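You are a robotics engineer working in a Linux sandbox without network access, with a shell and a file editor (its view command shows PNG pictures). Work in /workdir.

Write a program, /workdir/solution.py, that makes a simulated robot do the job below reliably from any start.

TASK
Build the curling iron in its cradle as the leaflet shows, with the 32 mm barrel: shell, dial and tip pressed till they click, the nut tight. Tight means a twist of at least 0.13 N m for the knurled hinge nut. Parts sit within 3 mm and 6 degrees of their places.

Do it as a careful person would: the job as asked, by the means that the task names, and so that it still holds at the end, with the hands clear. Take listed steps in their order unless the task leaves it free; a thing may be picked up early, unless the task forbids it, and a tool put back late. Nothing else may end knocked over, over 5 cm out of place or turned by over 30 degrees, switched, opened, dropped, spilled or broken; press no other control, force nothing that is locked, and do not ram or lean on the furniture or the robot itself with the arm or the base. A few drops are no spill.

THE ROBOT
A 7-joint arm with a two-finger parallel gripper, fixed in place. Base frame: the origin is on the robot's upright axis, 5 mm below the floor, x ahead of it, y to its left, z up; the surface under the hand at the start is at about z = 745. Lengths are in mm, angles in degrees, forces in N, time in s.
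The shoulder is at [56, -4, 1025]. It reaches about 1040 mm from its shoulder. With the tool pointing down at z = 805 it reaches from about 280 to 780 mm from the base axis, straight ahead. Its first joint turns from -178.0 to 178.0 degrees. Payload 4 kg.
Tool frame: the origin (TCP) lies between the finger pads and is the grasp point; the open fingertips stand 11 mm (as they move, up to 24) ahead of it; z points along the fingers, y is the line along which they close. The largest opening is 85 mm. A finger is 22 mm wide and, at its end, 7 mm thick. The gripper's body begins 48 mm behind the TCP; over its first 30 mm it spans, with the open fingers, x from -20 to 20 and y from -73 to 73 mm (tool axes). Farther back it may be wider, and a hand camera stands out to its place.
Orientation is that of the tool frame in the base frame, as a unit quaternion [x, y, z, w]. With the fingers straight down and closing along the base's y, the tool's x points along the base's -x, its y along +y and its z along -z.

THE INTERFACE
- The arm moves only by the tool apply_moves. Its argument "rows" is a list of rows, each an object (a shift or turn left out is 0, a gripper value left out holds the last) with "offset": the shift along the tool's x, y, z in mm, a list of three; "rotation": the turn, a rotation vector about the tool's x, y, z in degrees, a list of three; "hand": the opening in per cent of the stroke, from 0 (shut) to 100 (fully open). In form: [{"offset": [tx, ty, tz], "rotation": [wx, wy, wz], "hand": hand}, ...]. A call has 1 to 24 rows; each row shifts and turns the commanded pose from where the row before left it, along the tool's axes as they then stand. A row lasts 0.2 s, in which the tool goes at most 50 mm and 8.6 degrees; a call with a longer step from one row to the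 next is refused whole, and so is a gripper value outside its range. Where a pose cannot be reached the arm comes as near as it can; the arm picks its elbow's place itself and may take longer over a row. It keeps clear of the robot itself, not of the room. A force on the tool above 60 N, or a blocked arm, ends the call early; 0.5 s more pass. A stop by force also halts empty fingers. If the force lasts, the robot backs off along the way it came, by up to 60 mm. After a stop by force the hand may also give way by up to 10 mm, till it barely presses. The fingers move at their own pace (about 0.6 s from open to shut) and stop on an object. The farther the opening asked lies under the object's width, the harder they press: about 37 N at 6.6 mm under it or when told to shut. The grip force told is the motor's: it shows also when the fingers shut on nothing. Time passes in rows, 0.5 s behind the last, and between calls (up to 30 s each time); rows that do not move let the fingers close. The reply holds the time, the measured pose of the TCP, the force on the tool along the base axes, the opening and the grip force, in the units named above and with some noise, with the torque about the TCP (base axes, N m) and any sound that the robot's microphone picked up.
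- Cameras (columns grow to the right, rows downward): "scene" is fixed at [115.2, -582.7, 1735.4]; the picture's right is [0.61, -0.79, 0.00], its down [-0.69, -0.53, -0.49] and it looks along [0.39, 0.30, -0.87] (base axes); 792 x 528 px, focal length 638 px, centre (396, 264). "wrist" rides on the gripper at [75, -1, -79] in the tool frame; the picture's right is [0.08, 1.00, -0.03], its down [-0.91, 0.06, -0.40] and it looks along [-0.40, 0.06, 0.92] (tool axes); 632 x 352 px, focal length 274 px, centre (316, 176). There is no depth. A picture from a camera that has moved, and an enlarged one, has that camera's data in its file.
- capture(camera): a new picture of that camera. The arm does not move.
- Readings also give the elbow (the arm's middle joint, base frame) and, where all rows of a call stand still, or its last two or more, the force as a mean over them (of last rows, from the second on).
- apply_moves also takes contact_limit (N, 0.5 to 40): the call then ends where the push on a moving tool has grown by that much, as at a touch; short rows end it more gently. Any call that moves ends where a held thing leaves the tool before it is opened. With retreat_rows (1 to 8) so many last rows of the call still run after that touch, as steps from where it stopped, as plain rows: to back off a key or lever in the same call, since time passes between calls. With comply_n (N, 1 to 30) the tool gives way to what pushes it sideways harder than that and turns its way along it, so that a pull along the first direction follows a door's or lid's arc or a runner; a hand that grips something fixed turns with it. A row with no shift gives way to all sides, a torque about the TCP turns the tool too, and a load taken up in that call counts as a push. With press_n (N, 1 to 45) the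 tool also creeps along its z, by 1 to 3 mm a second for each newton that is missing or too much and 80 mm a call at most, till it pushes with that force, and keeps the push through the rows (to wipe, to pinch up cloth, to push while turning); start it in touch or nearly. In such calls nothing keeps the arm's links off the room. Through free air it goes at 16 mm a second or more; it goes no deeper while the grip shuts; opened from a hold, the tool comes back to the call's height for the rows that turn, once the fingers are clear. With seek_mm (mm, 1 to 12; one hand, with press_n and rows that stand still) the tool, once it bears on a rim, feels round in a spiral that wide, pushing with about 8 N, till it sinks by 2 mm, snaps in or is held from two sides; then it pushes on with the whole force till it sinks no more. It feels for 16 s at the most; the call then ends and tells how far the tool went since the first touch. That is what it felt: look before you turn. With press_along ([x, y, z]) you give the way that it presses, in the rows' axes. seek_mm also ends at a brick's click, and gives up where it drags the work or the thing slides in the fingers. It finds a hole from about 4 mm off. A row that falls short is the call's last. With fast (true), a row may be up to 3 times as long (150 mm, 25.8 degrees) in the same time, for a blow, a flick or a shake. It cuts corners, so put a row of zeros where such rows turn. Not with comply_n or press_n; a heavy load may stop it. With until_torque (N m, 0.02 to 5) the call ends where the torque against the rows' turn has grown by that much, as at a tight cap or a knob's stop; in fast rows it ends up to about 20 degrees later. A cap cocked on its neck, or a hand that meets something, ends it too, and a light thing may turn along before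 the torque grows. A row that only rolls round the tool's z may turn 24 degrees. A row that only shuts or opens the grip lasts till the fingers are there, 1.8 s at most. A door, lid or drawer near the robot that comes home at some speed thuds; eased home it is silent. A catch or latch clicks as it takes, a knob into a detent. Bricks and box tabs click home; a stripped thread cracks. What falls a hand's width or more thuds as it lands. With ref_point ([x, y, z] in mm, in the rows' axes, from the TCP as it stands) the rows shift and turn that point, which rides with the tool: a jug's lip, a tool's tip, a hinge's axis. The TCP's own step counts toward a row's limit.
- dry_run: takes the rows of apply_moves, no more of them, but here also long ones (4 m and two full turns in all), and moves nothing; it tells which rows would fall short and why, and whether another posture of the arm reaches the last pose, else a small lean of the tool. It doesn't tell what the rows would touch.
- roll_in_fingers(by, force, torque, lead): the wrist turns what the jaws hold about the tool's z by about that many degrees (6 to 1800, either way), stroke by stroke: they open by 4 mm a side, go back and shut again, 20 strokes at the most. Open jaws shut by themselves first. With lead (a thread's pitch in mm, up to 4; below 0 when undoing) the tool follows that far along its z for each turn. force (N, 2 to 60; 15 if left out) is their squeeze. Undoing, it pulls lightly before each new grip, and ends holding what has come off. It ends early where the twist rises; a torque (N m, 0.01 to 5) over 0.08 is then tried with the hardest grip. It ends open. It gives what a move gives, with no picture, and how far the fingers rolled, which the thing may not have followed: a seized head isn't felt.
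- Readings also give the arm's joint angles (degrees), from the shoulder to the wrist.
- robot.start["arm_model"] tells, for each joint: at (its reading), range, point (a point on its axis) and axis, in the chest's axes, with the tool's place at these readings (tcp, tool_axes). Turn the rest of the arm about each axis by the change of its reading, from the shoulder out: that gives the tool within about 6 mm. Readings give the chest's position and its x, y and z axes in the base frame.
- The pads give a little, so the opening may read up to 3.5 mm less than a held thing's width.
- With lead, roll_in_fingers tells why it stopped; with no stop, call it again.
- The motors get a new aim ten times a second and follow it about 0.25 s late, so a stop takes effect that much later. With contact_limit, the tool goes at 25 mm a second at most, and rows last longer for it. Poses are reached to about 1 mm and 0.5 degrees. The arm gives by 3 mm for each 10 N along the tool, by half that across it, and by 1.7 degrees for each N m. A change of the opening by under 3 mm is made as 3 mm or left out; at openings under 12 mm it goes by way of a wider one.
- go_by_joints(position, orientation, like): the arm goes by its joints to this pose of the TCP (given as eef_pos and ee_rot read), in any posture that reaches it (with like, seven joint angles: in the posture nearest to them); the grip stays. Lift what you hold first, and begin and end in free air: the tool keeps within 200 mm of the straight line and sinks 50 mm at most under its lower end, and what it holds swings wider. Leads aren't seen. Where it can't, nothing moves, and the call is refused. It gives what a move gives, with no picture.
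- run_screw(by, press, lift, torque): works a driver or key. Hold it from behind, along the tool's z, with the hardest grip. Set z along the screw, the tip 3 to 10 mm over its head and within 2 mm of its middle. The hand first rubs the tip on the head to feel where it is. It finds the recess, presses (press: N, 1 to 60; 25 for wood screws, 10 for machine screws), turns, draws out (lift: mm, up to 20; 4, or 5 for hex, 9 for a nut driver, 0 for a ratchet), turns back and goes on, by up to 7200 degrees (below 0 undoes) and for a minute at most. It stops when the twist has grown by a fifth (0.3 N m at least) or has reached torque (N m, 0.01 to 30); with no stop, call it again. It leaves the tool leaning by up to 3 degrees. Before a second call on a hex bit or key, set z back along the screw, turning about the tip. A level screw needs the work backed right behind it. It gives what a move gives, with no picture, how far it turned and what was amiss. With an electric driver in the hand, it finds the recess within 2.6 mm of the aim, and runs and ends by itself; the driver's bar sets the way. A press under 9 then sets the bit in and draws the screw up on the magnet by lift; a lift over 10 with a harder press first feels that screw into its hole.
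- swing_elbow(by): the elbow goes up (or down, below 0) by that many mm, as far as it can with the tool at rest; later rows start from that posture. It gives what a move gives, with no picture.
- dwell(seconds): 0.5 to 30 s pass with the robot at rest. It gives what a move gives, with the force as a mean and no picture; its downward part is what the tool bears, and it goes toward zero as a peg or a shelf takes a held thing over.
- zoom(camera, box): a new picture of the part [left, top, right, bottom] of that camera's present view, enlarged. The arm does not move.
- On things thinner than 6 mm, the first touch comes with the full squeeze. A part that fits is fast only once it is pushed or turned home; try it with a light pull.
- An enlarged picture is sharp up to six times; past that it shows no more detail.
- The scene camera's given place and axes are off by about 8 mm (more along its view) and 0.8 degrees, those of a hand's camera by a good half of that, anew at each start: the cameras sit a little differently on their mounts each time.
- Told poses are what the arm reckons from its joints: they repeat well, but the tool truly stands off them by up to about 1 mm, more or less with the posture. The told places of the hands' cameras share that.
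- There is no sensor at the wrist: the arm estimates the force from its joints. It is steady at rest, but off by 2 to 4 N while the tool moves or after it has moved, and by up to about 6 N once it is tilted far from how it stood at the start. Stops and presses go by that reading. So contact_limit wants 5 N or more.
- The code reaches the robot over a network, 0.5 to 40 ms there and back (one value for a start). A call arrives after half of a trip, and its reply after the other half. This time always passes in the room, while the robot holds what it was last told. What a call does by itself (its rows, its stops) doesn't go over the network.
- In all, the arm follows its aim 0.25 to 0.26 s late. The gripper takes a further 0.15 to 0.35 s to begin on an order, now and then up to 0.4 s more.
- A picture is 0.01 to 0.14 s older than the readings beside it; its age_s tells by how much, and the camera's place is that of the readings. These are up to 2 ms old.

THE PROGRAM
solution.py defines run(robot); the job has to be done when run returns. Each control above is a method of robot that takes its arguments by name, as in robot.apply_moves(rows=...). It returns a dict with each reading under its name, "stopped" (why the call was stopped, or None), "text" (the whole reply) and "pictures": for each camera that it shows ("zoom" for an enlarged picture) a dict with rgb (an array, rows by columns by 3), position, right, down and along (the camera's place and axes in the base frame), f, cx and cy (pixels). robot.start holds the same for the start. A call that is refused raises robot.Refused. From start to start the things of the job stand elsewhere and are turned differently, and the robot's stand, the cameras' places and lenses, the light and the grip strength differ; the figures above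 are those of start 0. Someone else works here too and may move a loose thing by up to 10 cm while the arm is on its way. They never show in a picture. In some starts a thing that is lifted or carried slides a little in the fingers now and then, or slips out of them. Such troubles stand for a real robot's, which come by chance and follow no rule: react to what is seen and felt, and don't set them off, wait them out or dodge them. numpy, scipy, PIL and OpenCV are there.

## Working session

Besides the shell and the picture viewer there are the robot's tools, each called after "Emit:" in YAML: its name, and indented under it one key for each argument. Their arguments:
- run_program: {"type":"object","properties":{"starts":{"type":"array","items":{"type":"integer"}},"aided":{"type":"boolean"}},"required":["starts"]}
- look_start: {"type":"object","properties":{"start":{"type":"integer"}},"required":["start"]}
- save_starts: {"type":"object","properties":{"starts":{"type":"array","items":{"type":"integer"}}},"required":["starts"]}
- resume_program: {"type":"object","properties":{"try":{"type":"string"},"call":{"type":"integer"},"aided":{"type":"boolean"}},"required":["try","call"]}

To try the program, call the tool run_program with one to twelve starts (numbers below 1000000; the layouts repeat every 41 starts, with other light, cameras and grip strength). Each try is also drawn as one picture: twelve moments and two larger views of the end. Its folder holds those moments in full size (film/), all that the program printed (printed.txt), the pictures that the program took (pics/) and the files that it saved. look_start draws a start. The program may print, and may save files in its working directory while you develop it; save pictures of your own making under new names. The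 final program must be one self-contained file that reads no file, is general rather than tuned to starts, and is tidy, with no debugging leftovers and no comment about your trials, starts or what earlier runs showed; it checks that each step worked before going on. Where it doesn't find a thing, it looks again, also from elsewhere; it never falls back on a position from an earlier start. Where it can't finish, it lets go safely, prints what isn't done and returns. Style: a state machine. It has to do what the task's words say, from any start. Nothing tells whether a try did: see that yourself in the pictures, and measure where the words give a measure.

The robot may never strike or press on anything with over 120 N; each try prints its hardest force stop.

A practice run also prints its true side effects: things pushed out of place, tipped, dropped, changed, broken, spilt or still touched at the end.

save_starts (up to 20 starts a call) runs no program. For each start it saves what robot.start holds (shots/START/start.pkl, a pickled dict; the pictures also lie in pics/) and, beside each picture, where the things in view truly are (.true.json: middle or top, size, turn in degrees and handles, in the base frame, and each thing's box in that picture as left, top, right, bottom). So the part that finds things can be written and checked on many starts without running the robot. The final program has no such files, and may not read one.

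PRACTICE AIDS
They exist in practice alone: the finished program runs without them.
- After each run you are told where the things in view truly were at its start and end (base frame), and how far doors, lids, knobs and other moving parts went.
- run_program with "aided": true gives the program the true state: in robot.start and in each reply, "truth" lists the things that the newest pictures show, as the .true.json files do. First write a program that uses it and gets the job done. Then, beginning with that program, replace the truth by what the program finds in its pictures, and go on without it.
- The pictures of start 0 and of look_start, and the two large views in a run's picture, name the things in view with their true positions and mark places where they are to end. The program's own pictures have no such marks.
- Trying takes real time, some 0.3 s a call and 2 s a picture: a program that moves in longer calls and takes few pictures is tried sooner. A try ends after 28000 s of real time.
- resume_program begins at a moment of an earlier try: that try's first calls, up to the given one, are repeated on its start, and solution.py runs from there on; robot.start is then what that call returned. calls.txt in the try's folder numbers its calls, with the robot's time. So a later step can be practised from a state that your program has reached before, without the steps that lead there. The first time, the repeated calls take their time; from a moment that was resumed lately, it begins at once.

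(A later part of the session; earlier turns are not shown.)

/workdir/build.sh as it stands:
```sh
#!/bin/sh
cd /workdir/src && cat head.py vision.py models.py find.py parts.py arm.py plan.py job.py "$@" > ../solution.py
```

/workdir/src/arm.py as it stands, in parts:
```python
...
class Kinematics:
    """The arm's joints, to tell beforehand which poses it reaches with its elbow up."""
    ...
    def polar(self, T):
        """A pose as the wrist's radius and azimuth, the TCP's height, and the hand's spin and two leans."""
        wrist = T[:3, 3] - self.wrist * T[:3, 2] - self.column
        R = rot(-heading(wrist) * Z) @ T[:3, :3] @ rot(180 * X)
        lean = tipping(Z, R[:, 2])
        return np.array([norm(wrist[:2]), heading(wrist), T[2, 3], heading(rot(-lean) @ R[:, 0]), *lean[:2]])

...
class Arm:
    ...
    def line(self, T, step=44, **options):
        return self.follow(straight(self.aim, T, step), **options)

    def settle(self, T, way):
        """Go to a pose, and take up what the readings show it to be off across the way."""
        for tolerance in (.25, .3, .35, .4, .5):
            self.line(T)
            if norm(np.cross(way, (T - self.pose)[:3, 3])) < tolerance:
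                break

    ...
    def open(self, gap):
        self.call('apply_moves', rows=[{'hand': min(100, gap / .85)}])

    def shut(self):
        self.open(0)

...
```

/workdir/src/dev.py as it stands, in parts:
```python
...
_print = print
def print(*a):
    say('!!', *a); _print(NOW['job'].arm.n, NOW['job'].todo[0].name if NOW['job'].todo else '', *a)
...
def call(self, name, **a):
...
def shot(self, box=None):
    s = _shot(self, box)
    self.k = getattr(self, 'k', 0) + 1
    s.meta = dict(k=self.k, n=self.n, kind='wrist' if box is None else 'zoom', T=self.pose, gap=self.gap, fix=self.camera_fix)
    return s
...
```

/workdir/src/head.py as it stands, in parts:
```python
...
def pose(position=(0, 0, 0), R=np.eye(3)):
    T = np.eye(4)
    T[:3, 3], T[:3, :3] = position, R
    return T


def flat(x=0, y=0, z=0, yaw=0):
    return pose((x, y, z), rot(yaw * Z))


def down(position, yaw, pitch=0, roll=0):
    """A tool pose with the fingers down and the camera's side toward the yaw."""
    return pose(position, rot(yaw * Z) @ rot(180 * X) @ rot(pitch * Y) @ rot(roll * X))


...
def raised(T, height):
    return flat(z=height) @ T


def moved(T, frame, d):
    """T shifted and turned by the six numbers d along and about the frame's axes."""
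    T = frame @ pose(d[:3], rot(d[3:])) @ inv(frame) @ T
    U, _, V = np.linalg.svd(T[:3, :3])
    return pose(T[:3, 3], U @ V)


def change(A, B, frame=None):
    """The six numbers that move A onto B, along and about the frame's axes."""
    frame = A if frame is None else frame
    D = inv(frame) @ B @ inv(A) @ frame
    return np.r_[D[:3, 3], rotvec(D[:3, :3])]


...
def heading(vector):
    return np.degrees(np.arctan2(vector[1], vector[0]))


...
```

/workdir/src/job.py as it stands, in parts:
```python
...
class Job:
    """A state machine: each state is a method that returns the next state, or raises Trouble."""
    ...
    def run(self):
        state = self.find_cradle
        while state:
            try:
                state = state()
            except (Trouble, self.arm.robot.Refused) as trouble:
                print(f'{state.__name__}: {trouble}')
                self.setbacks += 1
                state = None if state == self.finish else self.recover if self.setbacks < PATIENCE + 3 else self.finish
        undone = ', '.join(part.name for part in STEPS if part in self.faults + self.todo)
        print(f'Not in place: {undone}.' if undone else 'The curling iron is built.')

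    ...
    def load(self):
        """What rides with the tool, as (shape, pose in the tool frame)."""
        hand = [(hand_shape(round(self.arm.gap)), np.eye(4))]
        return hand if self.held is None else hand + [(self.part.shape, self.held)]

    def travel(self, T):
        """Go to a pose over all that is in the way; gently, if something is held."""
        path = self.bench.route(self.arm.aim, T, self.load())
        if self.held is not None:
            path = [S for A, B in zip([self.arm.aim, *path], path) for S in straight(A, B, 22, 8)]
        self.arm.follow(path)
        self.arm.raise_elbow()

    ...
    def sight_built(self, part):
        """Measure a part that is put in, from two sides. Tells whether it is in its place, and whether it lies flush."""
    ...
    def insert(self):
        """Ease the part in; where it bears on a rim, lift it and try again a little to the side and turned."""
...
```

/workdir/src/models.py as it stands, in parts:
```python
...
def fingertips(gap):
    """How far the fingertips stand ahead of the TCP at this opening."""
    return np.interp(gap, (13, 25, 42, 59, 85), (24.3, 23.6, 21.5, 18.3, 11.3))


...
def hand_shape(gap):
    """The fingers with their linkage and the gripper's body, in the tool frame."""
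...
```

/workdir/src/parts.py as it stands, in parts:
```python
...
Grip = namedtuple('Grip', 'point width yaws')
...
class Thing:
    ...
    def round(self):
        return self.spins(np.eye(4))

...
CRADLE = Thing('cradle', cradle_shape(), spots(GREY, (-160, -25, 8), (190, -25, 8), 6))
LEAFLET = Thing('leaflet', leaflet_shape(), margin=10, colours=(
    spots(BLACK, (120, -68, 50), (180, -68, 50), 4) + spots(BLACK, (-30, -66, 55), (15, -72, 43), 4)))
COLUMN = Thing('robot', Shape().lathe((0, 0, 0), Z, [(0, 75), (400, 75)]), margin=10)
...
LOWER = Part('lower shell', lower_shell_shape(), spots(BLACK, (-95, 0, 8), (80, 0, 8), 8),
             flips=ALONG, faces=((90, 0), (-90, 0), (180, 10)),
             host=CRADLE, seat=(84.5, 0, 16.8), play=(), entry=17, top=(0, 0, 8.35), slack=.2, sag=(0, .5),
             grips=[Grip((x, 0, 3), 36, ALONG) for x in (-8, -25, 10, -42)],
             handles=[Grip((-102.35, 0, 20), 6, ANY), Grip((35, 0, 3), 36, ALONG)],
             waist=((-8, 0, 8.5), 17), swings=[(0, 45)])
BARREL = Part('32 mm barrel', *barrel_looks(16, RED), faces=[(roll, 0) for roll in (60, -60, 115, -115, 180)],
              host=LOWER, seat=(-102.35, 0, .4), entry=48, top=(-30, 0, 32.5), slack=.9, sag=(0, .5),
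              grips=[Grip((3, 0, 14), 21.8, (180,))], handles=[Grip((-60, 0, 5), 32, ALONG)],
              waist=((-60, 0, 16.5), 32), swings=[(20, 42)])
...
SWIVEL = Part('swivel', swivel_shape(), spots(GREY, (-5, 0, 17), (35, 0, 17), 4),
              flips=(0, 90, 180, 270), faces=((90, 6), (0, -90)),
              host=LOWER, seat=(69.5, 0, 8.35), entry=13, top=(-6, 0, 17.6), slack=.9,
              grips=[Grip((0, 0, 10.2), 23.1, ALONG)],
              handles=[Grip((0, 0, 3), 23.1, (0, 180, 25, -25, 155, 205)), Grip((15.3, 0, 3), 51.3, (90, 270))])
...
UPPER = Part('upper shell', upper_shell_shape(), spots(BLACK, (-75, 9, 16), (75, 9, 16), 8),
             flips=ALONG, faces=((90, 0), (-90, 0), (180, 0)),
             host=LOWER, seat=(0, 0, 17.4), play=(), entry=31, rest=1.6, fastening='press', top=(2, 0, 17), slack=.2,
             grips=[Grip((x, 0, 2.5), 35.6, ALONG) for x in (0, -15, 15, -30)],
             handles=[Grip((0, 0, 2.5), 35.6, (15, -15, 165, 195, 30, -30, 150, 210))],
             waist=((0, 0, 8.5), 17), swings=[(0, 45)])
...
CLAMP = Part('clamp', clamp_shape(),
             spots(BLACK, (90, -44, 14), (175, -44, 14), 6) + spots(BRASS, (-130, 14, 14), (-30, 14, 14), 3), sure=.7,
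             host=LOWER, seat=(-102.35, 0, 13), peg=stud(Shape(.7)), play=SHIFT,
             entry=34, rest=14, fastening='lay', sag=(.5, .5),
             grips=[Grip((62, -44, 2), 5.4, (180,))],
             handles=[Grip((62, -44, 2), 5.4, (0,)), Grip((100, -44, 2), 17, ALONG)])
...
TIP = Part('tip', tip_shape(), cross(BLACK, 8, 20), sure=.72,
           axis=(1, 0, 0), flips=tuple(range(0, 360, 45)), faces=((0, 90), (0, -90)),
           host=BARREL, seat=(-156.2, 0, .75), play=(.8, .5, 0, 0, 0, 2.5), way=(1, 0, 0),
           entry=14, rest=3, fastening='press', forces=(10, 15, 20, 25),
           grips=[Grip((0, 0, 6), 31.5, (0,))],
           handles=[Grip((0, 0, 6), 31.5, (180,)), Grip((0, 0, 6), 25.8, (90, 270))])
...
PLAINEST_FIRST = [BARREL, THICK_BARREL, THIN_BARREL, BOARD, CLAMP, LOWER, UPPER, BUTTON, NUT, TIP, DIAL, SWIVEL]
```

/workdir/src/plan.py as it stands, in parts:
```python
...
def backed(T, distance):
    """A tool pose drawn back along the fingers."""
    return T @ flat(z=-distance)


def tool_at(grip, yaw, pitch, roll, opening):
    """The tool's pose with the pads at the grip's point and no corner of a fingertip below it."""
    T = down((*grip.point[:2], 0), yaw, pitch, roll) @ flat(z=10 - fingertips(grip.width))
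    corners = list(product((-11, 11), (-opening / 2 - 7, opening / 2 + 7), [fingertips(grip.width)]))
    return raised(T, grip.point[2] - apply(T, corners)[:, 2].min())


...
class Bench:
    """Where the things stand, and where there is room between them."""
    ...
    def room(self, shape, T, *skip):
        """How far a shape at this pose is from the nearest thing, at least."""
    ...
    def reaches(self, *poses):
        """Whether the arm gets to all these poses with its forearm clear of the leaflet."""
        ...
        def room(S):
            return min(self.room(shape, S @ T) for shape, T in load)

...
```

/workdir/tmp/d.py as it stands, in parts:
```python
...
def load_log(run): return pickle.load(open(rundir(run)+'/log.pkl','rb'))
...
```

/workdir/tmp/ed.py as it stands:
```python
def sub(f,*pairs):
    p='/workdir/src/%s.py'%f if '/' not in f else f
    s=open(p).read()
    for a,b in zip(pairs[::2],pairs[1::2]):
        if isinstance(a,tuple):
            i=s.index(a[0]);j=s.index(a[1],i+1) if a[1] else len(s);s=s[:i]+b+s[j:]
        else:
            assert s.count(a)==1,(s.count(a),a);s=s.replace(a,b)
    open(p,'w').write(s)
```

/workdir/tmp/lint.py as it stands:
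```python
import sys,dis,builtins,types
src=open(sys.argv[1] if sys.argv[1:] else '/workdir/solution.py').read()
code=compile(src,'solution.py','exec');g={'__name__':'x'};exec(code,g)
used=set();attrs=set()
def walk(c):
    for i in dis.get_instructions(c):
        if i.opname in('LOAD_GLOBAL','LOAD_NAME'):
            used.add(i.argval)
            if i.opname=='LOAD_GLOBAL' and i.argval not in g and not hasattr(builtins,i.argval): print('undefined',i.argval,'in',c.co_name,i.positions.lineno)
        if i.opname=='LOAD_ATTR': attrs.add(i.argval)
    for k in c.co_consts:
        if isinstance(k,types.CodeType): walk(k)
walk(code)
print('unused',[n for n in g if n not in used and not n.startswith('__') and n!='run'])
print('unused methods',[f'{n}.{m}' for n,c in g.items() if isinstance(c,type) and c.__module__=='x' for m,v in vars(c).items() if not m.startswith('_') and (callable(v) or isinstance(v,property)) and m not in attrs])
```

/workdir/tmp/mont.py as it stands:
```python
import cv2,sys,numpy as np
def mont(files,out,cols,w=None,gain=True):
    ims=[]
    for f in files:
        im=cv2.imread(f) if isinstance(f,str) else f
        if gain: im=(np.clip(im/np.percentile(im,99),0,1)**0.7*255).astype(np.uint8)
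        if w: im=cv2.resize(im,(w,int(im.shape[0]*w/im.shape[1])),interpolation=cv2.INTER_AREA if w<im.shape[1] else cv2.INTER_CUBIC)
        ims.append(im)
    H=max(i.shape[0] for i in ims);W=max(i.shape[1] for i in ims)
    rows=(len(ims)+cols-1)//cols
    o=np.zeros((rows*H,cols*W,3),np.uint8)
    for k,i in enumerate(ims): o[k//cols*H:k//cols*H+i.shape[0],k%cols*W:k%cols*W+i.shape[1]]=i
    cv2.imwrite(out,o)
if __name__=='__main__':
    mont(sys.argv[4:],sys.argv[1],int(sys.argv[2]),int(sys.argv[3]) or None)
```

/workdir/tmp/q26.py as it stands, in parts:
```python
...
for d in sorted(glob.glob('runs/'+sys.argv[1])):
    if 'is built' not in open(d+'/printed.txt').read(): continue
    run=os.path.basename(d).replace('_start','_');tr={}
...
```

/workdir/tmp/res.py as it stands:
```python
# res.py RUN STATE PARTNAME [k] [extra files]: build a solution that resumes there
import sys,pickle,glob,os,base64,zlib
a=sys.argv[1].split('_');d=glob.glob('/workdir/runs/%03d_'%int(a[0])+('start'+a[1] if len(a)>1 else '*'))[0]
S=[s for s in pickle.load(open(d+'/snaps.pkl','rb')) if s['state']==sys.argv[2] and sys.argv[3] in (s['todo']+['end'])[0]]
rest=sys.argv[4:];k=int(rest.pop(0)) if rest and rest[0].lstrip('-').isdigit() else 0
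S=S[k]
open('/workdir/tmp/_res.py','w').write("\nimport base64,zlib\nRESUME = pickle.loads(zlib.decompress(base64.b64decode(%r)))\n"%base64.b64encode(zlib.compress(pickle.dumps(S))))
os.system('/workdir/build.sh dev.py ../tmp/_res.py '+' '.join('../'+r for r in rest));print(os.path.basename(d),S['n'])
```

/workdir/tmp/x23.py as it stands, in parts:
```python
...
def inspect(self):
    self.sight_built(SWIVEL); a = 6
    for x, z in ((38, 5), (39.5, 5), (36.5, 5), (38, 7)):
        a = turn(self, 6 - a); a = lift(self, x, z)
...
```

```bash
cd /workdir && cat tmp/d.py && cat > tmp/q30.py <<'EOF'
exec(open('/workdir/tmp/d.py').read())
by={t.name:t for t in [CRADLE,LEAFLET,COLUMN,*PLAINEST_FIRST]}
seen=set()
for d in sorted(glob.glob('runs/0[34]*'),reverse=True):
    if not os.path.exists(d+'/snaps.pkl'): continue
    n=int(d.split('start')[1])%41
    S=pickle.load(open(d+'/snaps.pkl','rb'))
    if not S or S[-1]['todo'] or n in seen: continue
    seen.add(n);S=S[-1]
    k=Kinematics(S['start']);b=Bench(k);b.at={by[n]:T for n,T in S['at'].items()};b.table=S['table']
    seat=b.at[LOWER]@pose(SWIVEL.seat);out=[]
    for yaw in (0,-30,30):
        under=seat@flat(41,0,0,yaw)@down((-3,0,-5),180,40)@flat(-11,0,-fingertips(0))
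        beside=moved(under,seat@flat(yaw=yaw),(12,0,4,0,0,0))
        out.append((yaw,round(min(b.room(hand_shape(0),T,SWIVEL,CRADLE) for T in (under,backed(beside,30)))),round(b.room(hand_shape(0),under,SWIVEL),1),b.reaches(under,backed(beside,30),raised(backed(beside,30),60)),*k.polar(under)[[0,3]].round()))
    print(n,b.at[CRADLE][:2,3].round(),round(heading(b.at[CRADLE][:,0])),out)
EOF
python3 tmp/q30.py
```

```text
import sys,os,json,glob; sys.path.insert(0,'/workdir/tmp')
for f in os.environ.get('SRC','head vision models find parts arm plan job').split():
    if os.path.exists(f'/workdir/src/{f}.py'): exec(open(f'/workdir/src/{f}.py').read())
import pickle,time
from mont import mont
np.set_printoptions(precision=2,suppress=True,linewidth=170)
SH=dict(lower=lower_shell_shape(),barrel=barrel_shape(),board=board_shape(),swivel=swivel_shape(),button=button_shape(),upper=upper_shell_shape(),dial=dial_shape(),clamp=clamp_shape(),nut=nut_shape(),tip=tip_shape(),cradle=cradle_shape())
def wrap(a): return (a+180)%360-180
def xyy(T): return np.r_[T[:3,3],Rotation.from_matrix(T[:3,:3]).as_euler('ZYX',degrees=True)]
def bright(rgb):
    im=np.ascontiguousarray(rgb[...,::-1]); return (np.clip(im/np.percentile(im,99.5),0,1)**0.7*255).astype(np.uint8)
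import re
def rundir(n):
    a=str(n).split('_');return glob.glob('/workdir/runs/%03d_'%int(a[0])+('start'+a[1] if len(a)>1 else '*'))[0]
@lru_cache(None)
def picfiles(run):
    d=rundir(run);f=sorted(glob.glob(d+'/pics/*.png'),key=lambda s:int(os.path.basename(s).split('_')[0]))
    f=[x[:-4] for x in f if not os.path.basename(x).startswith('000')]
    calls=[int(l.split()[0]) for l in open(d+'/calls.txt') if l.split()[-1] in('zoom','capture')]
    if os.path.exists(d+'/snaps.pkl'):
        n0=pickle.load(open(d+'/snaps.pkl','rb'))[0]['n'];calls=[c for c in calls if c>n0];f=f[-len(calls):]
    return f,dict(zip(calls,f))
def picture(run,m):
    f,byc=picfiles(run);b=f[m['k']-1] if 'k' in m else byc[m['n']]
    p=json.load(open(b+'.json'));p['rgb']=cv2.imread(b+'.png')[...,::-1];return p
def load_shot(run,m,fix=None):
    s=Shot(picture(run,m),m['fix'] if fix is None else fix,[(hand_shape(round(m['gap'])),m['T'])]);s.meta=m;return s
def load_log(run): return pickle.load(open(rundir(run)+'/log.pkl','rb'))
def overlay(shot,items,k=1):
    im=cv2.resize(bright(shot.rgb),None,fx=k,fy=k,interpolation=cv2.INTER_CUBIC)
    for shape,T in items:
        e=Edges(shot,shape,T,1,3000)
        if not e.n: continue
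        o,w,mm=e.nearest(0,.4)
        for (u,v),oo,ww,good in zip(e.uv,o,w,mm):
            cv2.circle(im,(int(((u+.5)*k-.5)*16),int(((v+.5)*k-.5)*16)),16,(0,255,0) if good else (255,0,255),-1,cv2.LINE_AA,4)
    return im
def label(im,t):
    cv2.putText(im,t,(4,14),0,.5,(0,0,0),3);cv2.putText(im,t,(4,14),0,.5,(0,255,255),1);return im

NAMES={'lower handle shell':('lower',flat(14,0)),'medium barrel':('barrel',flat(yaw=180)@flat(57)),'thin barrel':('thin',flat(yaw=180)@flat(57)),'thick barrel':('thick',flat(yaw=180)@flat(57)),'control board':('board',flat()),'cord swivel':('swivel',flat(-15.5)),'power button':('button',flat()),'iron clamp':('clamp',flat(-23,16.5)),'upper handle shell':('upper',flat()),'heat dial':('dial',flat()),'knurled hinge nut':('nut',flat()),'cool tip':('tip',flat()),'leaflet':('leaflet',flat())}
SH.update(thin=barrel_shape(12.5),thick=barrel_shape(19),leaflet=leaflet_shape())
def survey(s,fix=np.eye(4)):
    P=pickle.load(open(f'/workdir/data/survey{s}.pkl','rb'));tr={}
    for p in P:
        for t in p['truth'] or []: tr[t['name']]=t
    z=np.median([t['foot_top_z'][0] for n,t in tr.items() if n in NAMES])
    T={NAMES[n][0]:flat(*t['centre'][:2],z,t['yaw'])@NAMES[n][1] for n,t in tr.items() if n in NAMES}
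    shots=[Shot(p,fix,[(hand_shape(round(p['gap'])),p['T'])]) for p in P]
    return shots,T,z,tr
TH=dict(lower=LOWER,barrel=BARREL,thin=THIN_BARREL,thick=THICK_BARREL,board=BOARD,swivel=SWIVEL,button=BUTTON,clamp=CLAMP,upper=UPPER,dial=DIAL,nut=NUT,tip=TIP,leaflet=LEAFLET,cradle=CRADLE)
SH.update({t.name:t.shape for t in TH.values()});BY={t.name:t for t in TH.values()};SH.update({'peg '+t.name:t.peg for t in STEPS if t.peg})

def offline(run,state,part,k=0):
    S=[s for s in pickle.load(open(rundir(run)+'/snaps.pkl','rb')) if s['state']==state and part in (s['todo']+['end'])[0]][k]
    class R: pass
    r=R();r.start=dict(S['start']);r.start['pictures']={'wrist':dict(S['start']['pictures']['wrist'],rgb=np.zeros((352,632,3),np.uint8))}
    job=Job(r);by=dict(BY,robot=COLUMN);a=job.arm;a.aim=a.pose=S['aim'];a.camera_fix=S['fix']
    vars(job).update(S['job']);job.todo=[by[n] for n in S['todo']];job.grasp=S['grasp'] and Grasp(*S['grasp'])
    job.bench.at={by[n]:T for n,T in S['at'].items()};job.bench.table=S['table'];job.bench.covered=list(S['covered'])
    if job.grasp: a.reply['finger_gap']=job.grasp.width
    return job
27 [ 459. -286.] -124 [(0, 17, np.float64(1.9), True, np.float64(650.0), np.float64(131.0)), (-30, 13, np.float64(1.4), True, np.float64(550.0), np.float64(106.0)), (30, 12, np.float64(2.4), False, np.float64(720.0), np.float64(153.0))]
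26 [ 385. -356.] -136 [(0, 17, np.float64(1.8), True, np.float64(644.0), np.float64(131.0)), (-30, 13, np.float64(1.7), True, np.float64(544.0), np.float64(107.0)), (30, 12, np.float64(2.7), False, np.float64(713.0), np.float64(154.0))]
25 [ 483. -362.] -132 [(0, 17, np.float64(1.9), True, np.float64(684.0), np.float64(125.0)), (-30, 13, np.float64(1.3), True, np.float64(579.0), np.float64(99.0)), (30, 12, np.float64(2.8), False, np.float64(762.0), np.float64(149.0))]
24 [ 438. -430.] -136 [(0, 17, np.float64(1.9), False, np.float64(722.0), np.float64(128.0)), (-30, 13, np.float64(1.6), True, np.float64(619.0), np.float64(102.0)), (30, 12, np.float64(2.4), False, np.float64(797.0), np.float64(151.0))]
22 [ 400. -416.] -130 [(0, 17, np.float64(1.9), False, np.float64(736.0), np.float64(134.0)), (-30, 13, np.float64(1.6), True, np.float64(639.0), np.float64(109.0)), (30, 12, np.float64(2.4), False, np.float64(800.0), np.float64(157.0))]
21 [ 468. -330.] -126 [(0, 17, np.float64(1.9), True, np.float64(684.0), np.float64(130.0)), (-30, 13, np.float64(1.5), True, np.float64(583.0), np.float64(105.0)), (30, 12, np.float64(2.7), False, np.float64(755.0), np.float64(153.0))]
20 [ 520. -285.] -122 [(0, 17, np.float64(1.7), True, np.float64(682.0), np.float64(127.0)), (-30, 13, np.float64(1.6), True, np.float64(578.0), np.float64(102.0)), (30, 12, np.float64(3.0), False, np.float64(757.0), np.float64(151.0))]
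14 [514. -76.] -97 [(0, 17, np.float64(1.9), True, np.float64(633.0), np.float64(133.0)), (-30, 13, np.float64(1.5), True, np.float64(536.0), np.float64(109.0)), (30, 12, np.float64(2.5), False, np.float64(699.0), np.float64(155.0))]
10 [ 569. -352.] -125 [(0, 17, np.float64(1.8), False, np.float64(740.0), np.float64(123.0)), (-30, 13, np.float64(1.6), True, np.float64(633.0), np.float64(97.0)), (30, 12, np.float64(2.8), False, np.float64(820.0), np.float64(147.0))]
9 [ 585. -165.] -105 [(0, 17, np.float64(1.8), False, np.float64(705.0), np.float64(129.0)), (-30, 13, np.float64(1.5), True, np.float64(602.0), np.float64(103.0)), (30, 12, np.float64(2.9), False, np.float64(778.0), np.float64(152.0))]
5 [ 385. -395.] -122 [(0, 17, np.float64(1.9), False, np.float64(754.0), np.float64(140.0)), (-30, 13, np.float64(1.6), True, np.float64(664.0), np.float64(115.0)), (30, 12, np.float64(2.4), False, np.float64(809.0), np.float64(162.0))]
1 [544. -87.] -93 [(0, 17, np.float64(1.9), True, np.float64(683.0), np.float64(135.0)), (-30, 13, np.float64(1.5), True, np.float64(587.0), np.float64(110.0)), (30, 12, np.float64(2.2), False, np.float64(747.0), np.float64(157.0))]
0 [ 592. -172.] -98 [(0, 17, np.float64(1.6), False, np.float64(751.0), np.float64(133.0)), (-30, 13, np.float64(1.6), True, np.float64(652.0), np.float64(107.0)), (30, 12, np.float64(3.0), False, np.float64(817.0), np.float64(156.0))]
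19 [ 345. -384.] -128 [(0, 17, np.float64(1.9), False, np.float64(711.0), np.float64(139.0)), (-30, 13, np.float64(1.4), True, np.float64(620.0), np.float64(115.0)), (30, 12, np.float64(2.9), False, np.float64(767.0), np.float64(162.0))]
15 [ 543. -303.] -125 [(0, 17, np.float64(1.5), True, np.float64(691.0), np.float64(125.0)), (-30, 13, np.float64(1.9), True, np.float64(585.0), np.float64(98.0)), (30, 12, np.float64(2.5), False, np.float64(769.0), np.float64(148.0))]
13 [538. -32.] -86 [(0, 17, np.float64(1.8), True, np.float64(674.0), np.float64(135.0)), (-30, 13, np.float64(1.9), True, np.float64(578.0), np.float64(111.0)), (30, 12, np.float64(1.9), False, np.float64(737.0), np.float64(157.0))]
12 [ 377. -412.] -139 [(0, 17, np.float64(1.9), True, np.float64(684.0), np.float64(131.0)), (-30, 13, np.float64(1.5), True, np.float64(584.0), np.float64(105.0)), (30, 12, np.float64(2.5), False, np.float64(755.0), np.float64(153.0))]
8 [ 471. -409.] -128 [(0, 17, np.float64(1.9), False, np.float64(751.0), np.float64(130.0)), (-30, 13, np.float64(1.3), True, np.float64(649.0), np.float64(104.0)), (30, 12, np.float64(2.8), False, np.float64(822.0), np.float64(153.0))]
4 [ 340. -434.] -130 [(0, 17, np.float64(1.6), False, np.float64(751.0), np.float64(139.0)), (-30, 13, np.float64(1.6), True, np.float64(659.0), np.float64(114.0)), (30, 12, np.float64(3.0), False, np.float64(808.0), np.float64(162.0))]
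3 [ 496. -315.] -123 [(0, 17, np.float64(1.9), True, np.float64(696.0), np.float64(129.0)), (-30, 13, np.float64(1.6), True, np.float64(595.0), np.float64(104.0)), (30, 12, np.float64(2.5), False, np.float64(768.0), np.float64(153.0))]
2 [529. -12.] -93 [(0, 17, np.float64(1.9), True, np.float64(618.0), np.float64(131.0)), (-30, 13, np.float64(1.3), True, np.float64(518.0), np.float64(106.0)), (30, 12, np.float64(2.3), False, np.float64(689.0), np.float64(153.0))]
6 [ 477. -228.] -104 [(0, 15, np.float64(1.9), False, np.float64(704.0), np.float64(139.0)), (-30, 13, np.float64(1.5), True, np.float64(613.0), np.float64(115.0)), (30, -4, np.float64(-3.8), False, np.float64(761.0), np.float64(161.0))]
18 [ 499. -329.] -126 [(0, 17, np.float64(1.9), True, np.float64(691.0), np.float64(127.0)), (-30, 13, np.float64(1.6), True, np.float64(588.0), np.float64(102.0)), (30, 4, np.float64(1.9), False, np.float64(766.0), np.float64(151.0))]
17 [ 535. -198.] -103 [(0, 17, np.float64(1.6), False, np.float64(714.0), np.float64(135.0)), (-30, 13, np.float64(1.6), True, np.float64(618.0), np.float64(110.0)), (30, 12, np.float64(3.0), False, np.float64(777.0), np.float64(158.0))]
16 [ 542. -281.] -121 [(0, 17, np.float64(1.5), True, np.float64(694.0), np.float64(126.0)), (-30, 13, np.float64(1.5), True, np.float64(589.0), np.float64(100.0)), (30, 12, np.float64(2.7), False, np.float64(770.0), np.float64(150.0))]
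11 [540. -63.] -87 [(0, 17, np.float64(1.7), True, np.float64(694.0), np.float64(137.0)), (-30, 13, np.float64(1.7), True, np.float64(600.0), np.float64(112.0)), (30, 12, np.float64(2.9), False, np.float64(755.0), np.float64(159.0))]
7 [ 391. -417.] -125 [(0, 17, np.float64(1.7), False, np.float64(766.0), np.float64(138.0)), (-30, 13, np.float64(1.5), True, np.float64(673.0), np.float64(114.0)), (30, 12, np.float64(2.9), False, np.float64(823.0), np.float64(161.0))]
```

```bash
cd /workdir && cat > tmp/q31.py <<'EOF'
exec(open('/workdir/tmp/d.py').read())
for d in sorted(glob.glob('runs/04[0-5]*')+glob.glob('runs/03*')):
    if not os.path.exists(d+'/log.pkl') or 'is built' not in open(d+'/printed.txt').read(): continue
    run=os.path.basename(d).replace('_start','_')
    L=[e for e in load_log(run) if e['tag']=='sight_built' and e['name']=='swivel' and e['part']=='']
    if not L: continue
    e=max(L[-2:],key=lambda e:e['share']);t=[t for t in e['truth'] or [] if t['name']=='cord swivel']
    print(run,[x['tilt'] for x in t],change(e['T0'],e['T']).round(1),'%.2f'%e['share'])
EOF
python3 tmp/q31.py
```

```text
032_12 [2] [ 1.4  0.3 -0.1 -0.   1.5 -0. ] 0.96
032_19 [3] [ 0.  -1.  -0.2  0.   2.4 -0.1] 0.99
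032_4 [3] [ 1.2 -0.1 -0.3  0.   2.   0.3] 0.99
033_0 [3] [ 0.8  0.9 -0.7  0.   1.6  0.6] 0.96
033_1 [3] [ 1.5  0.6 -0.5 -0.   1.9  0.5] 0.99
033_10 [5] [ 0.2  0.6 -0.  -0.   5.  -0.1] 0.98
033_5 [3] [ 0.3 -0.4 -0.4  0.   2.5  0.1] 0.99
033_7 [3] [ 0.3  0.3 -0.4  0.   2.5  0.5] 0.97
034_11 [0] [ 0.8  1.  -0.5  0.   0.5 -0.2] 0.95
034_15 [5] [ 0.2 -1.3  0.   0.   4.4 -0.2] 0.99
034_16 [0] [ 0.7 -0.2 -1.   0.  -0.7  0.3] 0.98
034_17 [0] [ 1.1  0.6 -1.6 -0.  -1.5  1. ] 0.97
034_18 [0] [ 1.4  0.  -1.3 -0.  -0.9  1. ] 0.97
034_2 [3] [ 1.1  1.4 -1.6  0.   1.8  0.2] 0.82
034_6 [4] [ 0.8  0.5 -1.2 -0.   2.5 -0.1] 0.81
035_43 [3] [ 1.1  1.2 -0.7  0.   2.4  0.7] 0.97
035_44 [3] [ 1.5 -1.1 -0.8  0.   1.6  0.2] 0.96
035_45 [3] [-0.1  0.6  0.3 -0.   2.2  0.5] 0.97
035_49 [4] [ 0.6  0.5 -0.6 -0.   3.  -0. ] 0.97
035_53 [3] [ 1.  -0.4 -0.1 -0.   2.1 -0. ] 0.98
035_54 [0] [ 0.6  1.8 -0.6 -0.   0.2  0.1] 0.99
035_56 [1] [ 0.4  0.9 -0.5 -0.   1.  -0.1] 0.97
038_50 [3] [ 1.3  0.1 -0.2 -0.   1.8 -0. ] 0.97
044_101 [1] [ 1.2  0.5 -0.9  0.   0.3  0.4] 0.97
044_82 [2] [ 0.7  0.1 -0.8 -0.   0.9  0.2] 0.98
044_83 [4] [ 0.8  1.4 -0.2 -0.   3.1 -0.1] 0.98
044_87 [4] [ 0.7  0.3 -0.1 -0.   4.2 -0.4] 0.93
044_91 [4] [-0.   0.4  0.3 -0.   3.1  0.1] 0.99
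044_92 [4] [-0.2  1.3  0.6 -0.   4.7 -0.1] 1.00
044_96 [2] [ 1.4  1.3 -0.2 -0.   2.9 -0.2] 0.97
045_20 [2] [ 0.6 -0.7 -0.5  0.   1.2  0.8] 0.99
045_21 [3] [ 0.8  0.6  0.5 -0.   2.4  0.2] 0.94
045_22 [2] [ 1.2 -0.6 -0.3  0.   1.1  0.3] 0.99
045_24 [2] [ 1.4 -0.  -0.9  0.   0.9  0.4] 0.98
045_25 [6] [ 0.4  0.1 -0.7  0.   5.9  0.2] 0.95
045_26 [3] [-0.  -0.9  0.9  0.   2.5 -0.3] 0.98
045_27 [3] [ 0.9  0.5 -0.6 -0.   2.4  0.1] 0.96
```

```bash
cd /workdir && cat > tmp/e13.py <<'EOF'
import sys; sys.path.insert(0,'/workdir/tmp')
from ed import sub
sub('job',
'''    def make_sit(self, part):''',
'''    def prop_boot(self):
        """Wedge the shut fingers under the swivel's boot, lift it, and let it down level."""
        arm = self.arm
        for yaw in (0, -15, 15, -30, 30):
            end = self.seat(SWIVEL) @ flat(41, yaw=yaw)
            under = end @ down((-3, 0, -5), 180, 40) @ flat(-11, 0, -fingertips(0))
            beside, above = (moved(under, end, (x, 0, z, 0, 0, 0)) for x, z in ((7, 0), (32, 28)))
            if self.bench.reaches(under, above, raised(above, 60)) and self.bench.room(hand_shape(0), beside, SWIVEL) > 0:
                self.travel(above)
                if arm.line(beside, step=6, contact_limit=8):
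                    arm.line(under, step=1.5, contact_limit=6)
                    for T, step in ((raised(arm.aim, 5), 1), (arm.aim, .3), (beside, .3)):
                        arm.line(T, step=step)
                arm.line(above, step=6)
                return

    def make_sit(self, part):''',
'''            self.faults = [part for part in (UPPER, BARREL, CLAMP, SWIVEL, TIP) if not self.sight_built(part)[0]]
            return self.finish
''',
'''            self.faults = [part for part in (UPPER, BARREL, CLAMP, TIP) if not self.sight_built(part)[0]]
            return self.level_swivel
''',
'''    def recover(self):''',
'''    def level_swivel(self):
        """The swivel tips toward its heavy boot as the iron is worked on, so it is set level last of all."""
        placed, flush = self.sight_built(SWIVEL)
        for _ in range(3):
            if not flush:
                self.prop_boot()
                placed, flush = self.sight_built(SWIVEL)
        self.faults += [] if placed else [SWIVEL]
        return self.finish

    def recover(self):''')
EOF
python3 tmp/e13.py && cat > tmp/x23.py <<'EOF'

def tt(self, tag):
    self.arm.shot(); t = [t for t in self.arm.truth if t['name'] == 'cord swivel']
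    _print(tag, *[(x['tilt'], x['foot_top_z'], x['yaw']) for x in t], end='; ')
def turn(self, by):
    arm, seat = self.arm, self.seat(SWIVEL)
    grip = seat @ tool_at(Grip((34, 0, 2), 17, ()), 180, 0, 0, 27)
    arm.open(27); self.travel(backed(grip, 30)); arm.settle(grip, Z); arm.shut(); 
    arm.line(moved(arm.aim, seat @ pose((10.3, 0, 0)), (0, 0, 0, 0, by, 0)), step=1)
    arm.open(27); arm.line(backed(grip, 40), step=9); arm.call('dwell', seconds=1); tt(self,'set'); arm.shut()
_pb = Job.prop_boot
def prop_boot(self):
    _pb(self); tt(self, 'propped')
Job.prop_boot = prop_boot
def inspect(self):
    self.sight_built(SWIVEL)
    for i in range(3):
        turn(self, 6 if i else 3); self.level_swivel(); tt(self, 'end'); _print(self.faults)
    return self.finish
Job.inspect = inspect
EOF
python3 tmp/res.py 045_24 inspect end -1 tmp/x23.py
```

```text
045_start24 656
```

Emit:
resume_program:
  try: "045_start24"
  call: 656
  aided: true

```text
start 24: the program ran to its end; ended at 1186 s after 136 calls; force stops 0; side effects: none; picture: runs/049_start24/film.png
truly, at the start (base frame, mm): lower handle shell middle [214.0, -688.0, 770.0], turned -136.0 degrees; medium barrel middle [631.0, -185.0, 762.0], turned 46.0 degrees; control board middle [233.0, -300.0, 763.0], turned 20.0 degrees; cord swivel middle [130.0, -494.0, 754.0], turned -149.0 degrees; power button middle [747.0, -91.0, 755.0], turned 102.0 degrees; iron clamp middle [311.0, -334.0, 759.0], turned -142.0 degrees; upper handle shell middle [324.0, -781.0, 754.0], turned -114.0 degrees; heat dial middle [49.0, -588.0, 752.0], turned 160.0 degrees; knurled hinge nut middle [449.0, -153.0, 752.0], turned 144.0 degrees; cool tip middle [556.0, -11.0, 761.0], turned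 165.0 degrees; thin barrel middle [563.0, -145.0, 760.0], turned 39.0 degrees; leaflet middle [621.0, -585.0, 878.0], turned -131.0 degrees
truly, at the end (base frame, mm): lower handle shell middle [384.0, -479.0, 787.0], turned -136.0 degrees; medium barrel middle [490.0, -380.0, 780.0], turned -147.0 degrees; cord swivel middle [314.0, -547.0, 779.0], turned -136.0 degrees; iron clamp middle [421.0, -421.0, 789.0], turned -137.0 degrees; upper handle shell middle [374.0, -489.0, 788.0], turned -136.0 degrees; heat dial middle [396.0, -468.0, 804.0], turned -136.0 degrees; knurled hinge nut middle [448.0, -419.0, 808.0], turned -168.0 degrees; cool tip middle [562.0, -311.0, 779.0], turned -178.0 degrees
set (5, [768.0, 790.0], -137.0); propped (5, [767.0, 790.0], -136.0); propped (0, [770.0, 788.0], -136.0); end (0, [770.0, 788.0], -136.0); []
set (5, [767.0, 790.0], -137.0); propped (0, [770.0, 788.0], -136.0); end (0, [770.0, 788.0], -136.0); []
set (5, [767.0, 790.0], -136.0); propped (0, [770.0, 788.0], -136.0); end (0, [770.0, 788.0], -136.0); []
792  The curling iron is built.
cpu 4
```

```bash
cd /workdir && ./build.sh dev.py && python3 tmp/lint.py; rm -rf src_bak5; cp -r src src_bak5; df -h . | tail -1; du -sh runs
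```

```text
unused ['os']
unused methods ['Job.twist', 'Job.press', 'Job.lay', 'Job.screw']
/dev/vda        252G  5.9G   76G   8% /
4.3G	runs
```

Emit:
run_program:
  starts: [23,125,126,127,129,131,134,135]
  aided: true

```text
start 23: the program ran to its end; ended at 971 s after 674 calls; force stops 0; side effects: none; picture: runs/050_start23/film.png
truly, at the start (base frame, mm): lower handle shell middle [107.0, -577.0, 764.0], turned -83.0 degrees; medium barrel middle [562.0, -7.0, 757.0], turned 63.0 degrees; control board middle [206.0, -434.0, 758.0], turned -180.0 degrees; cord swivel middle [369.0, -522.0, 749.0], turned -40.0 degrees; power button middle [513.0, -306.0, 749.0], turned 58.0 degrees; iron clamp middle [289.0, -173.0, 753.0], turned -122.0 degrees; upper handle shell middle [261.0, -627.0, 748.0], turned -167.0 degrees; heat dial middle [398.0, 49.0, 747.0], turned -133.0 degrees; knurled hinge nut middle [188.0, -357.0, 747.0], turned -35.0 degrees; cool tip middle [474.0, 116.0, 755.0], turned 139.0 degrees; leaflet middle [640.0, -478.0, 873.0], turned -134.0 degrees
truly, at the end (base frame, mm): lower handle shell middle [398.0, -361.0, 781.0], turned -123.0 degrees; medium barrel middle [475.0, -240.0, 774.0], turned 150.0 degrees; cord swivel middle [345.0, -445.0, 774.0], turned -123.0 degrees; power button middle [375.0, -398.0, 786.0], turned 114.0 degrees; iron clamp middle [420.0, -296.0, 783.0], turned -123.0 degrees; upper handle shell middle [391.0, -373.0, 783.0], turned -123.0 degrees; heat dial middle [407.0, -348.0, 798.0], turned -122.0 degrees; knurled hinge nut middle [446.0, -287.0, 803.0], turned 24.0 degrees; cool tip middle [529.0, -155.0, 774.0], turned -111.0 degrees; leaflet middle [640.0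, -478.0, 873.0], turned -134.0 degrees
674  The curling iron is built.
cpu 53

start 125: the program ran to its end; ended at 1066 s after 775 calls; force stops 0; side effects: none; picture: runs/050_start125/film.png
truly, at the start (base frame, mm): lower handle shell middle [357.0, -253.0, 763.0], turned -27.0 degrees; medium barrel middle [485.0, 352.0, 755.0], turned 91.0 degrees; control board middle [376.0, -341.0, 756.0], turned -44.0 degrees; cord swivel middle [512.0, -389.0, 747.0], turned -114.0 degrees; iron clamp middle [307.0, 35.0, 752.0], turned -85.0 degrees; upper handle shell middle [376.0, -559.0, 747.0], turned -157.0 degrees; heat dial middle [439.0, 143.0, 745.0], turned -97.0 degrees; knurled hinge nut middle [588.0, -192.0, 745.0], turned -18.0 degrees; cool tip middle [348.0, 448.0, 754.0], turned -143.0 degrees; thin barrel middle [413.0, 304.0, 753.0], turned 89.0 degrees; thick barrel middle [559.0, 283.0, 758.0], turned 70.0 degrees; leaflet middle [758.0, -151.0, 871.0], turned -82.0 degrees
truly, at the end (base frame, mm): lower handle shell middle [532.0, -83.0, 782.0], turned -93.0 degrees; medium barrel middle [536.0, 61.0, 775.0], turned 0.0 degrees; cord swivel middle [522.0, -182.0, 776.0], turned -94.0 degrees; iron clamp middle [525.0, -17.0, 794.0], turned -94.0 degrees; upper handle shell middle [532.0, -97.0, 783.0], turned -93.0 degrees; heat dial middle [544.0, -67.0, 796.0], turned -94.0 degrees; knurled hinge nut middle [550.0, 4.0, 800.0], turned 73.0 degrees; cool tip middle [540.0, 161.0, 771.0], turned 71.0 degrees; thick barrel middle [566.0, 291.0, 758.0], turned 70.0 degrees; thin barrel middle [413.0, 304.0, 753.0], turned 89.0 degrees; leaflet middle [758.0, -151.0, 871.0], turned -82.0 degrees
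121 lower shell approach: the lower shell is no longer where it was
775  e.dumps(dict(n=getattr(job.arm, 'n', 0), state=state, job=d, todo=[p.name for p in job.todo], grasp=job.grasp and tuple(job.grasp), at={t.name: T for t, T in job.bench.at.items()}, table=job.bench.table,
                        ~~~~~~~~~~~~^^^^^^^^^^^^^^^^^^^^^^^^^^^^^^^^^^^^^^^^^^^^^^^^^^^^^^^^^^^^^^^^^^^^^^^^^^^^^^^^^^^^^^^^^^^^^^^^^^^^^^^^^^^^^^^^^^^^^^^^^^^^^^^^^^^^^^^^^^^^^^^^^^^^^^^^^^^^^^^^^^^^^^^^^^^^^^^^^^^^^^^^^^^^^^^^^^^^
        covered=cv2.convexHull(np.float32(job.bench.covered))[:, 0] if job.bench.covered else [], fix=job.arm.camera_fix, aim=job.arm.aim, mount=job.arm.mount, start=NOW['start'])))
        ^^^^^^^^^^^^^^^^^^^^^^^^^^^^^^^^^^^^^^^^^^^^^^^^^^^^^^^^^^^^^^^^^^^^^^^^^^^^^^^^^^^^^^^^^^^^^^^^^^^^^^^^^^^^^^^^^^^^^^^^^^^^^^^^^^^^^^^^^^^^^^^^^^^^^^^^^^^^^^^^^^^^^^^^^^^^
_pickle.PicklingError: Can't pickle <class '<run_path>.Part'>: import of module '<run_path>' failed

cpu 60

start 126: the program ran to its end; ended at 891 s after 609 calls; force stops 0; side effects: mi tip is still touched; picture: runs/050_start126/film.png
truly, at the start (base frame, mm): lower handle shell middle [355.0, -708.0, 757.0], turned -11.0 degrees; medium barrel middle [636.0, -7.0, 749.0], turned 49.0 degrees; control board middle [318.0, -511.0, 750.0], turned -2.0 degrees; cord swivel middle [415.0, -104.0, 741.0], turned -51.0 degrees; power button middle [136.0, -463.0, 742.0], turned 93.0 degrees; iron clamp middle [290.0, -321.0, 746.0], turned -112.0 degrees; upper handle shell middle [463.0, -563.0, 741.0], turned -149.0 degrees; heat dial middle [274.0, -211.0, 739.0], turned -101.0 degrees; knurled hinge nut middle [235.0, -502.0, 739.0], turned -24.0 degrees; cool tip middle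 [577.0, 169.0, 748.0], turned 156.0 degrees; thin barrel middle [600.0, 47.0, 747.0], turned 41.0 degrees; thick barrel middle [753.0, -36.0, 751.0], turned 79.0 degrees
truly, at the end (base frame, mm): lower handle shell middle [457.0, -375.0, 774.0], turned -123.0 degrees; medium barrel middle [535.0, -254.0, 766.0], turned -136.0 degrees; cord swivel middle [403.0, -458.0, 766.0], turned -123.0 degrees; power button middle [433.0, -412.0, 778.0], turned 150.0 degrees; iron clamp middle [479.0, -310.0, 776.0], turned -124.0 degrees; upper handle shell middle [449.0, -387.0, 775.0], turned -123.0 degrees; heat dial middle [466.0, -362.0, 791.0], turned -122.0 degrees; knurled hinge nut middle [505.0, -301.0, 795.0], turned 34.0 degrees; cool tip middle [577.0, 169.0, 773.0], turned -49.0 degrees; thin barrel middle [600.0, 47.0, 747.0], turned 41.0 degrees; thick barrel middle [753.0, -36.0, 751.0], turned 79.0 degrees
609 tip carry: no free way
609 tip set_down: no free way
609 tip set_down: no free way
609 tip set_down: no free way
609 tip set_down: no free way
609 tip set_down: no free way
609 tip finish: no free way
609 tip Not in place: tip.
cpu 58

start 127: the program ran to its end; ended at 979 s after 691 calls; force stops 0; side effects: none; picture: runs/050_start127/film.png
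truly, at the start (base frame, mm): lower handle shell middle [323.0, -603.0, 763.0], turned -107.0 degrees; medium barrel middle [516.0, -159.0, 755.0], turned 48.0 degrees; control board middle [190.0, -719.0, 756.0], turned 68.0 degrees; cord swivel middle [125.0, -641.0, 747.0], turned -130.0 degrees; power button middle [499.0, 23.0, 748.0], turned 180.0 degrees; iron clamp middle [164.0, -348.0, 752.0], turned 55.0 degrees; upper handle shell middle [226.0, -796.0, 747.0], turned -117.0 degrees; heat dial middle [86.0, -689.0, 746.0], turned -33.0 degrees; knurled hinge nut middle [237.0, -361.0, 746.0], turned 161.0 degrees; cool tip middle [362.0, -68.0, 754.0], turned 176.0 degrees; leaflet middle [578.0, -607.0, 871.0], turned -132.0 degrees
truly, at the end (base frame, mm): lower handle shell middle [293.0, -488.0, 780.0], turned -131.0 degrees; medium barrel middle [386.0, -378.0, 773.0], turned 140.0 degrees; cord swivel middle [229.0, -563.0, 772.0], turned -130.0 degrees; power button middle [265.0, -522.0, 785.0], turned -131.0 degrees; iron clamp middle [323.0, -426.0, 782.0], turned -131.0 degrees; upper handle shell middle [284.0, -498.0, 781.0], turned -130.0 degrees; heat dial middle [303.0, -476.0, 797.0], turned -130.0 degrees; knurled hinge nut middle [350.0, -421.0, 801.0], turned -149.0 degrees
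216 board approach: the board is no longer where it was
691  The curling iron is built.
cpu 57

start 129: the program ran to its end; ended at 1059 s after 738 calls; force stops 0; side effects: none; picture: runs/050_start129/film.png
truly, at the start (base frame, mm): lower handle shell middle [533.0, -698.0, 764.0], turned 114.0 degrees; medium barrel middle [534.0, 119.0, 756.0], turned 85.0 degrees; control board middle [281.0, -638.0, 757.0], turned -119.0 degrees; cord swivel middle [368.0, -529.0, 748.0], turned 135.0 degrees; power button middle [462.0, -595.0, 749.0], turned -21.0 degrees; iron clamp middle [295.0, -104.0, 753.0], turned -83.0 degrees; upper handle shell middle [271.0, -378.0, 748.0], turned 70.0 degrees; heat dial middle [357.0, 84.0, 747.0], turned 56.0 degrees; knurled hinge nut middle [368.0, 286.0, 747.0], turned 33.0 degrees; cool tip middle [446.0, 271.0, 755.0], turned 167.0 degrees; thin barrel middle [439.0, 68.0, 754.0], turned 103.0 degrees; thick barrel middle [621.0, 38.0, 759.0], turned 46.0 degrees
truly, at the end (base frame, mm): lower handle shell middle [458.0, -296.0, 781.0], turned -105.0 degrees; medium barrel middle [494.0, -157.0, 774.0], turned 167.0 degrees; cord swivel middle [433.0, -392.0, 773.0], turned -104.0 degrees; power button middle [448.0, -339.0, 786.0], turned 54.0 degrees; iron clamp middle [459.0, -228.0, 783.0], turned -105.0 degrees; upper handle shell middle [454.0, -310.0, 782.0], turned -104.0 degrees; heat dial middle [463.0, -280.0, 798.0], turned -104.0 degrees; knurled hinge nut middle [480.0, -211.0, 802.0], turned 109.0 degrees; cool tip middle [519.0, -61.0, 774.0], turned -176.0 degrees; leaflet middle [646.0, -366.0, 872.0], turned -118.0 degrees
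504 clamp approach: the clamp is no longer where it was
738  The curling iron is built.
cpu 70

start 131: the program ran to its end; ended at 1090 s after 777 calls; force stops 0; side effects: none; picture: runs/050_start131/film.png
truly, at the start (base frame, mm): lower handle shell middle [291.0, -833.0, 765.0], turned 175.0 degrees; medium barrel middle [652.0, -142.0, 757.0], turned 47.0 degrees; control board middle [148.0, -510.0, 758.0], turned -142.0 degrees; cord swivel middle [116.0, -711.0, 749.0], turned -92.0 degrees; power button middle [409.0, -134.0, 750.0], turned -87.0 degrees; iron clamp middle [300.0, -317.0, 754.0], turned 49.0 degrees; upper handle shell middle [387.0, -647.0, 749.0], turned -131.0 degrees; heat dial middle [469.0, -40.0, 747.0], turned 109.0 degrees; knurled hinge nut middle [94.0, -630.0, 747.0], turned 97.0 degrees; cool tip middle [717.0, 22.0, 756.0], turned 149.0 degrees; thin barrel middle [547.0, -99.0, 755.0], turned 31.0 degrees; thick barrel middle [715.0, -212.0, 760.0], turned 63.0 degrees
truly, at the end (base frame, mm): lower handle shell middle [428.0, -465.0, 782.0], turned -128.0 degrees; medium barrel middle [517.0, -352.0, 775.0], turned 164.0 degrees; cord swivel middle [367.0, -543.0, 774.0], turned -125.0 degrees; power button middle [401.0, -500.0, 787.0], turned -36.0 degrees; iron clamp middle [456.0, -403.0, 784.0], turned -129.0 degrees; upper handle shell middle [419.0, -476.0, 783.0], turned -128.0 degrees; heat dial middle [438.0, -453.0, 799.0], turned -129.0 degrees; knurled hinge nut middle [482.0, -396.0, 803.0], turned 149.0 degrees
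447 upper shell carry: the upper shell slid in the fingers
536 dial carry: the dial slid in the fingers
777  The curling iron is built.
cpu 61

start 134: the program ran to its end; ended at 995 s after 692 calls; force stops 0; side effects: none; picture: runs/050_start134/film.png
truly, at the start (base frame, mm): lower handle shell middle [691.0, -428.0, 762.0], turned -137.0 degrees; medium barrel middle [492.0, 262.0, 754.0], turned 89.0 degrees; control board middle [355.0, -567.0, 755.0], turned -108.0 degrees; cord swivel middle [664.0, -241.0, 746.0], turned -23.0 degrees; power button middle [328.0, 130.0, 747.0], turned 104.0 degrees; iron clamp middle [380.0, -172.0, 751.0], turned 90.0 degrees; upper handle shell middle [498.0, -458.0, 746.0], turned -43.0 degrees; heat dial middle [353.0, 29.0, 744.0], turned -87.0 degrees; knurled hinge nut middle [424.0, -336.0, 744.0], turned -102.0 degrees; cool tip middle [315.0, 345.0, 753.0], turned -148.0 degrees
truly, at the end (base frame, mm): lower handle shell middle [545.0, -135.0, 779.0], turned -87.0 degrees; medium barrel middle [536.0, 9.0, 772.0], turned -167.0 degrees; cord swivel middle [551.0, -234.0, 771.0], turned -87.0 degrees; iron clamp middle [524.0, -69.0, 781.0], turned -87.0 degrees; upper handle shell middle [545.0, -149.0, 780.0], turned -87.0 degrees; knurled hinge nut middle [539.0, -47.0, 800.0], turned 0.0 degrees; cool tip middle [531.0, 108.0, 771.0], turned 173.0 degrees; leaflet middle [801.0, -104.0, 870.0], turned -88.0 degrees
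692  The curling iron is built.
cpu 56

start 135: the program ran to its end; ended at 1043 s after 748 calls; force stops 0; side effects: none; picture: runs/050_start135/film.png
truly, at the start (base frame, mm): lower handle shell middle [442.0, -508.0, 764.0], turned -139.0 degrees; medium barrel middle [627.0, -130.0, 756.0], turned 38.0 degrees; control board middle [129.0, -568.0, 757.0], turned 177.0 degrees; cord swivel middle [62.0, -692.0, 748.0], turned 76.0 degrees; power button middle [2.0, -529.0, 749.0], turned 6.0 degrees; iron clamp middle [205.0, -394.0, 753.0], turned -124.0 degrees; upper handle shell middle [159.0, -810.0, 748.0], turned 24.0 degrees; heat dial middle [238.0, -217.0, 746.0], turned -149.0 degrees; knurled hinge nut middle [335.0, -209.0, 746.0], turned -5.0 degrees; cool tip middle [587.0, 1.0, 755.0], turned 138.0 degrees; thin barrel middle [561.0, -88.0, 754.0], turned 36.0 degrees; leaflet middle [554.0, -610.0, 872.0], turned -138.0 degrees; thick barrel middle [679.0, -273.0, 759.0], turned 85.0 degrees
truly, at the end (base frame, mm): lower handle shell middle [325.0, -457.0, 781.0], turned -139.0 degrees; medium barrel middle [433.0, -363.0, 774.0], turned -170.0 degrees; cord swivel middle [251.0, -522.0, 773.0], turned -139.0 degrees; power button middle [291.0, -487.0, 786.0], turned 46.0 degrees; iron clamp middle [363.0, -402.0, 783.0], turned -139.0 degrees; upper handle shell middle [314.0, -466.0, 782.0], turned -139.0 degrees; heat dial middle [337.0, -447.0, 798.0], turned -139.0 degrees
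444 upper shell approach: the upper shell is no longer where it was
748  The curling iron is built.
cpu 59
```

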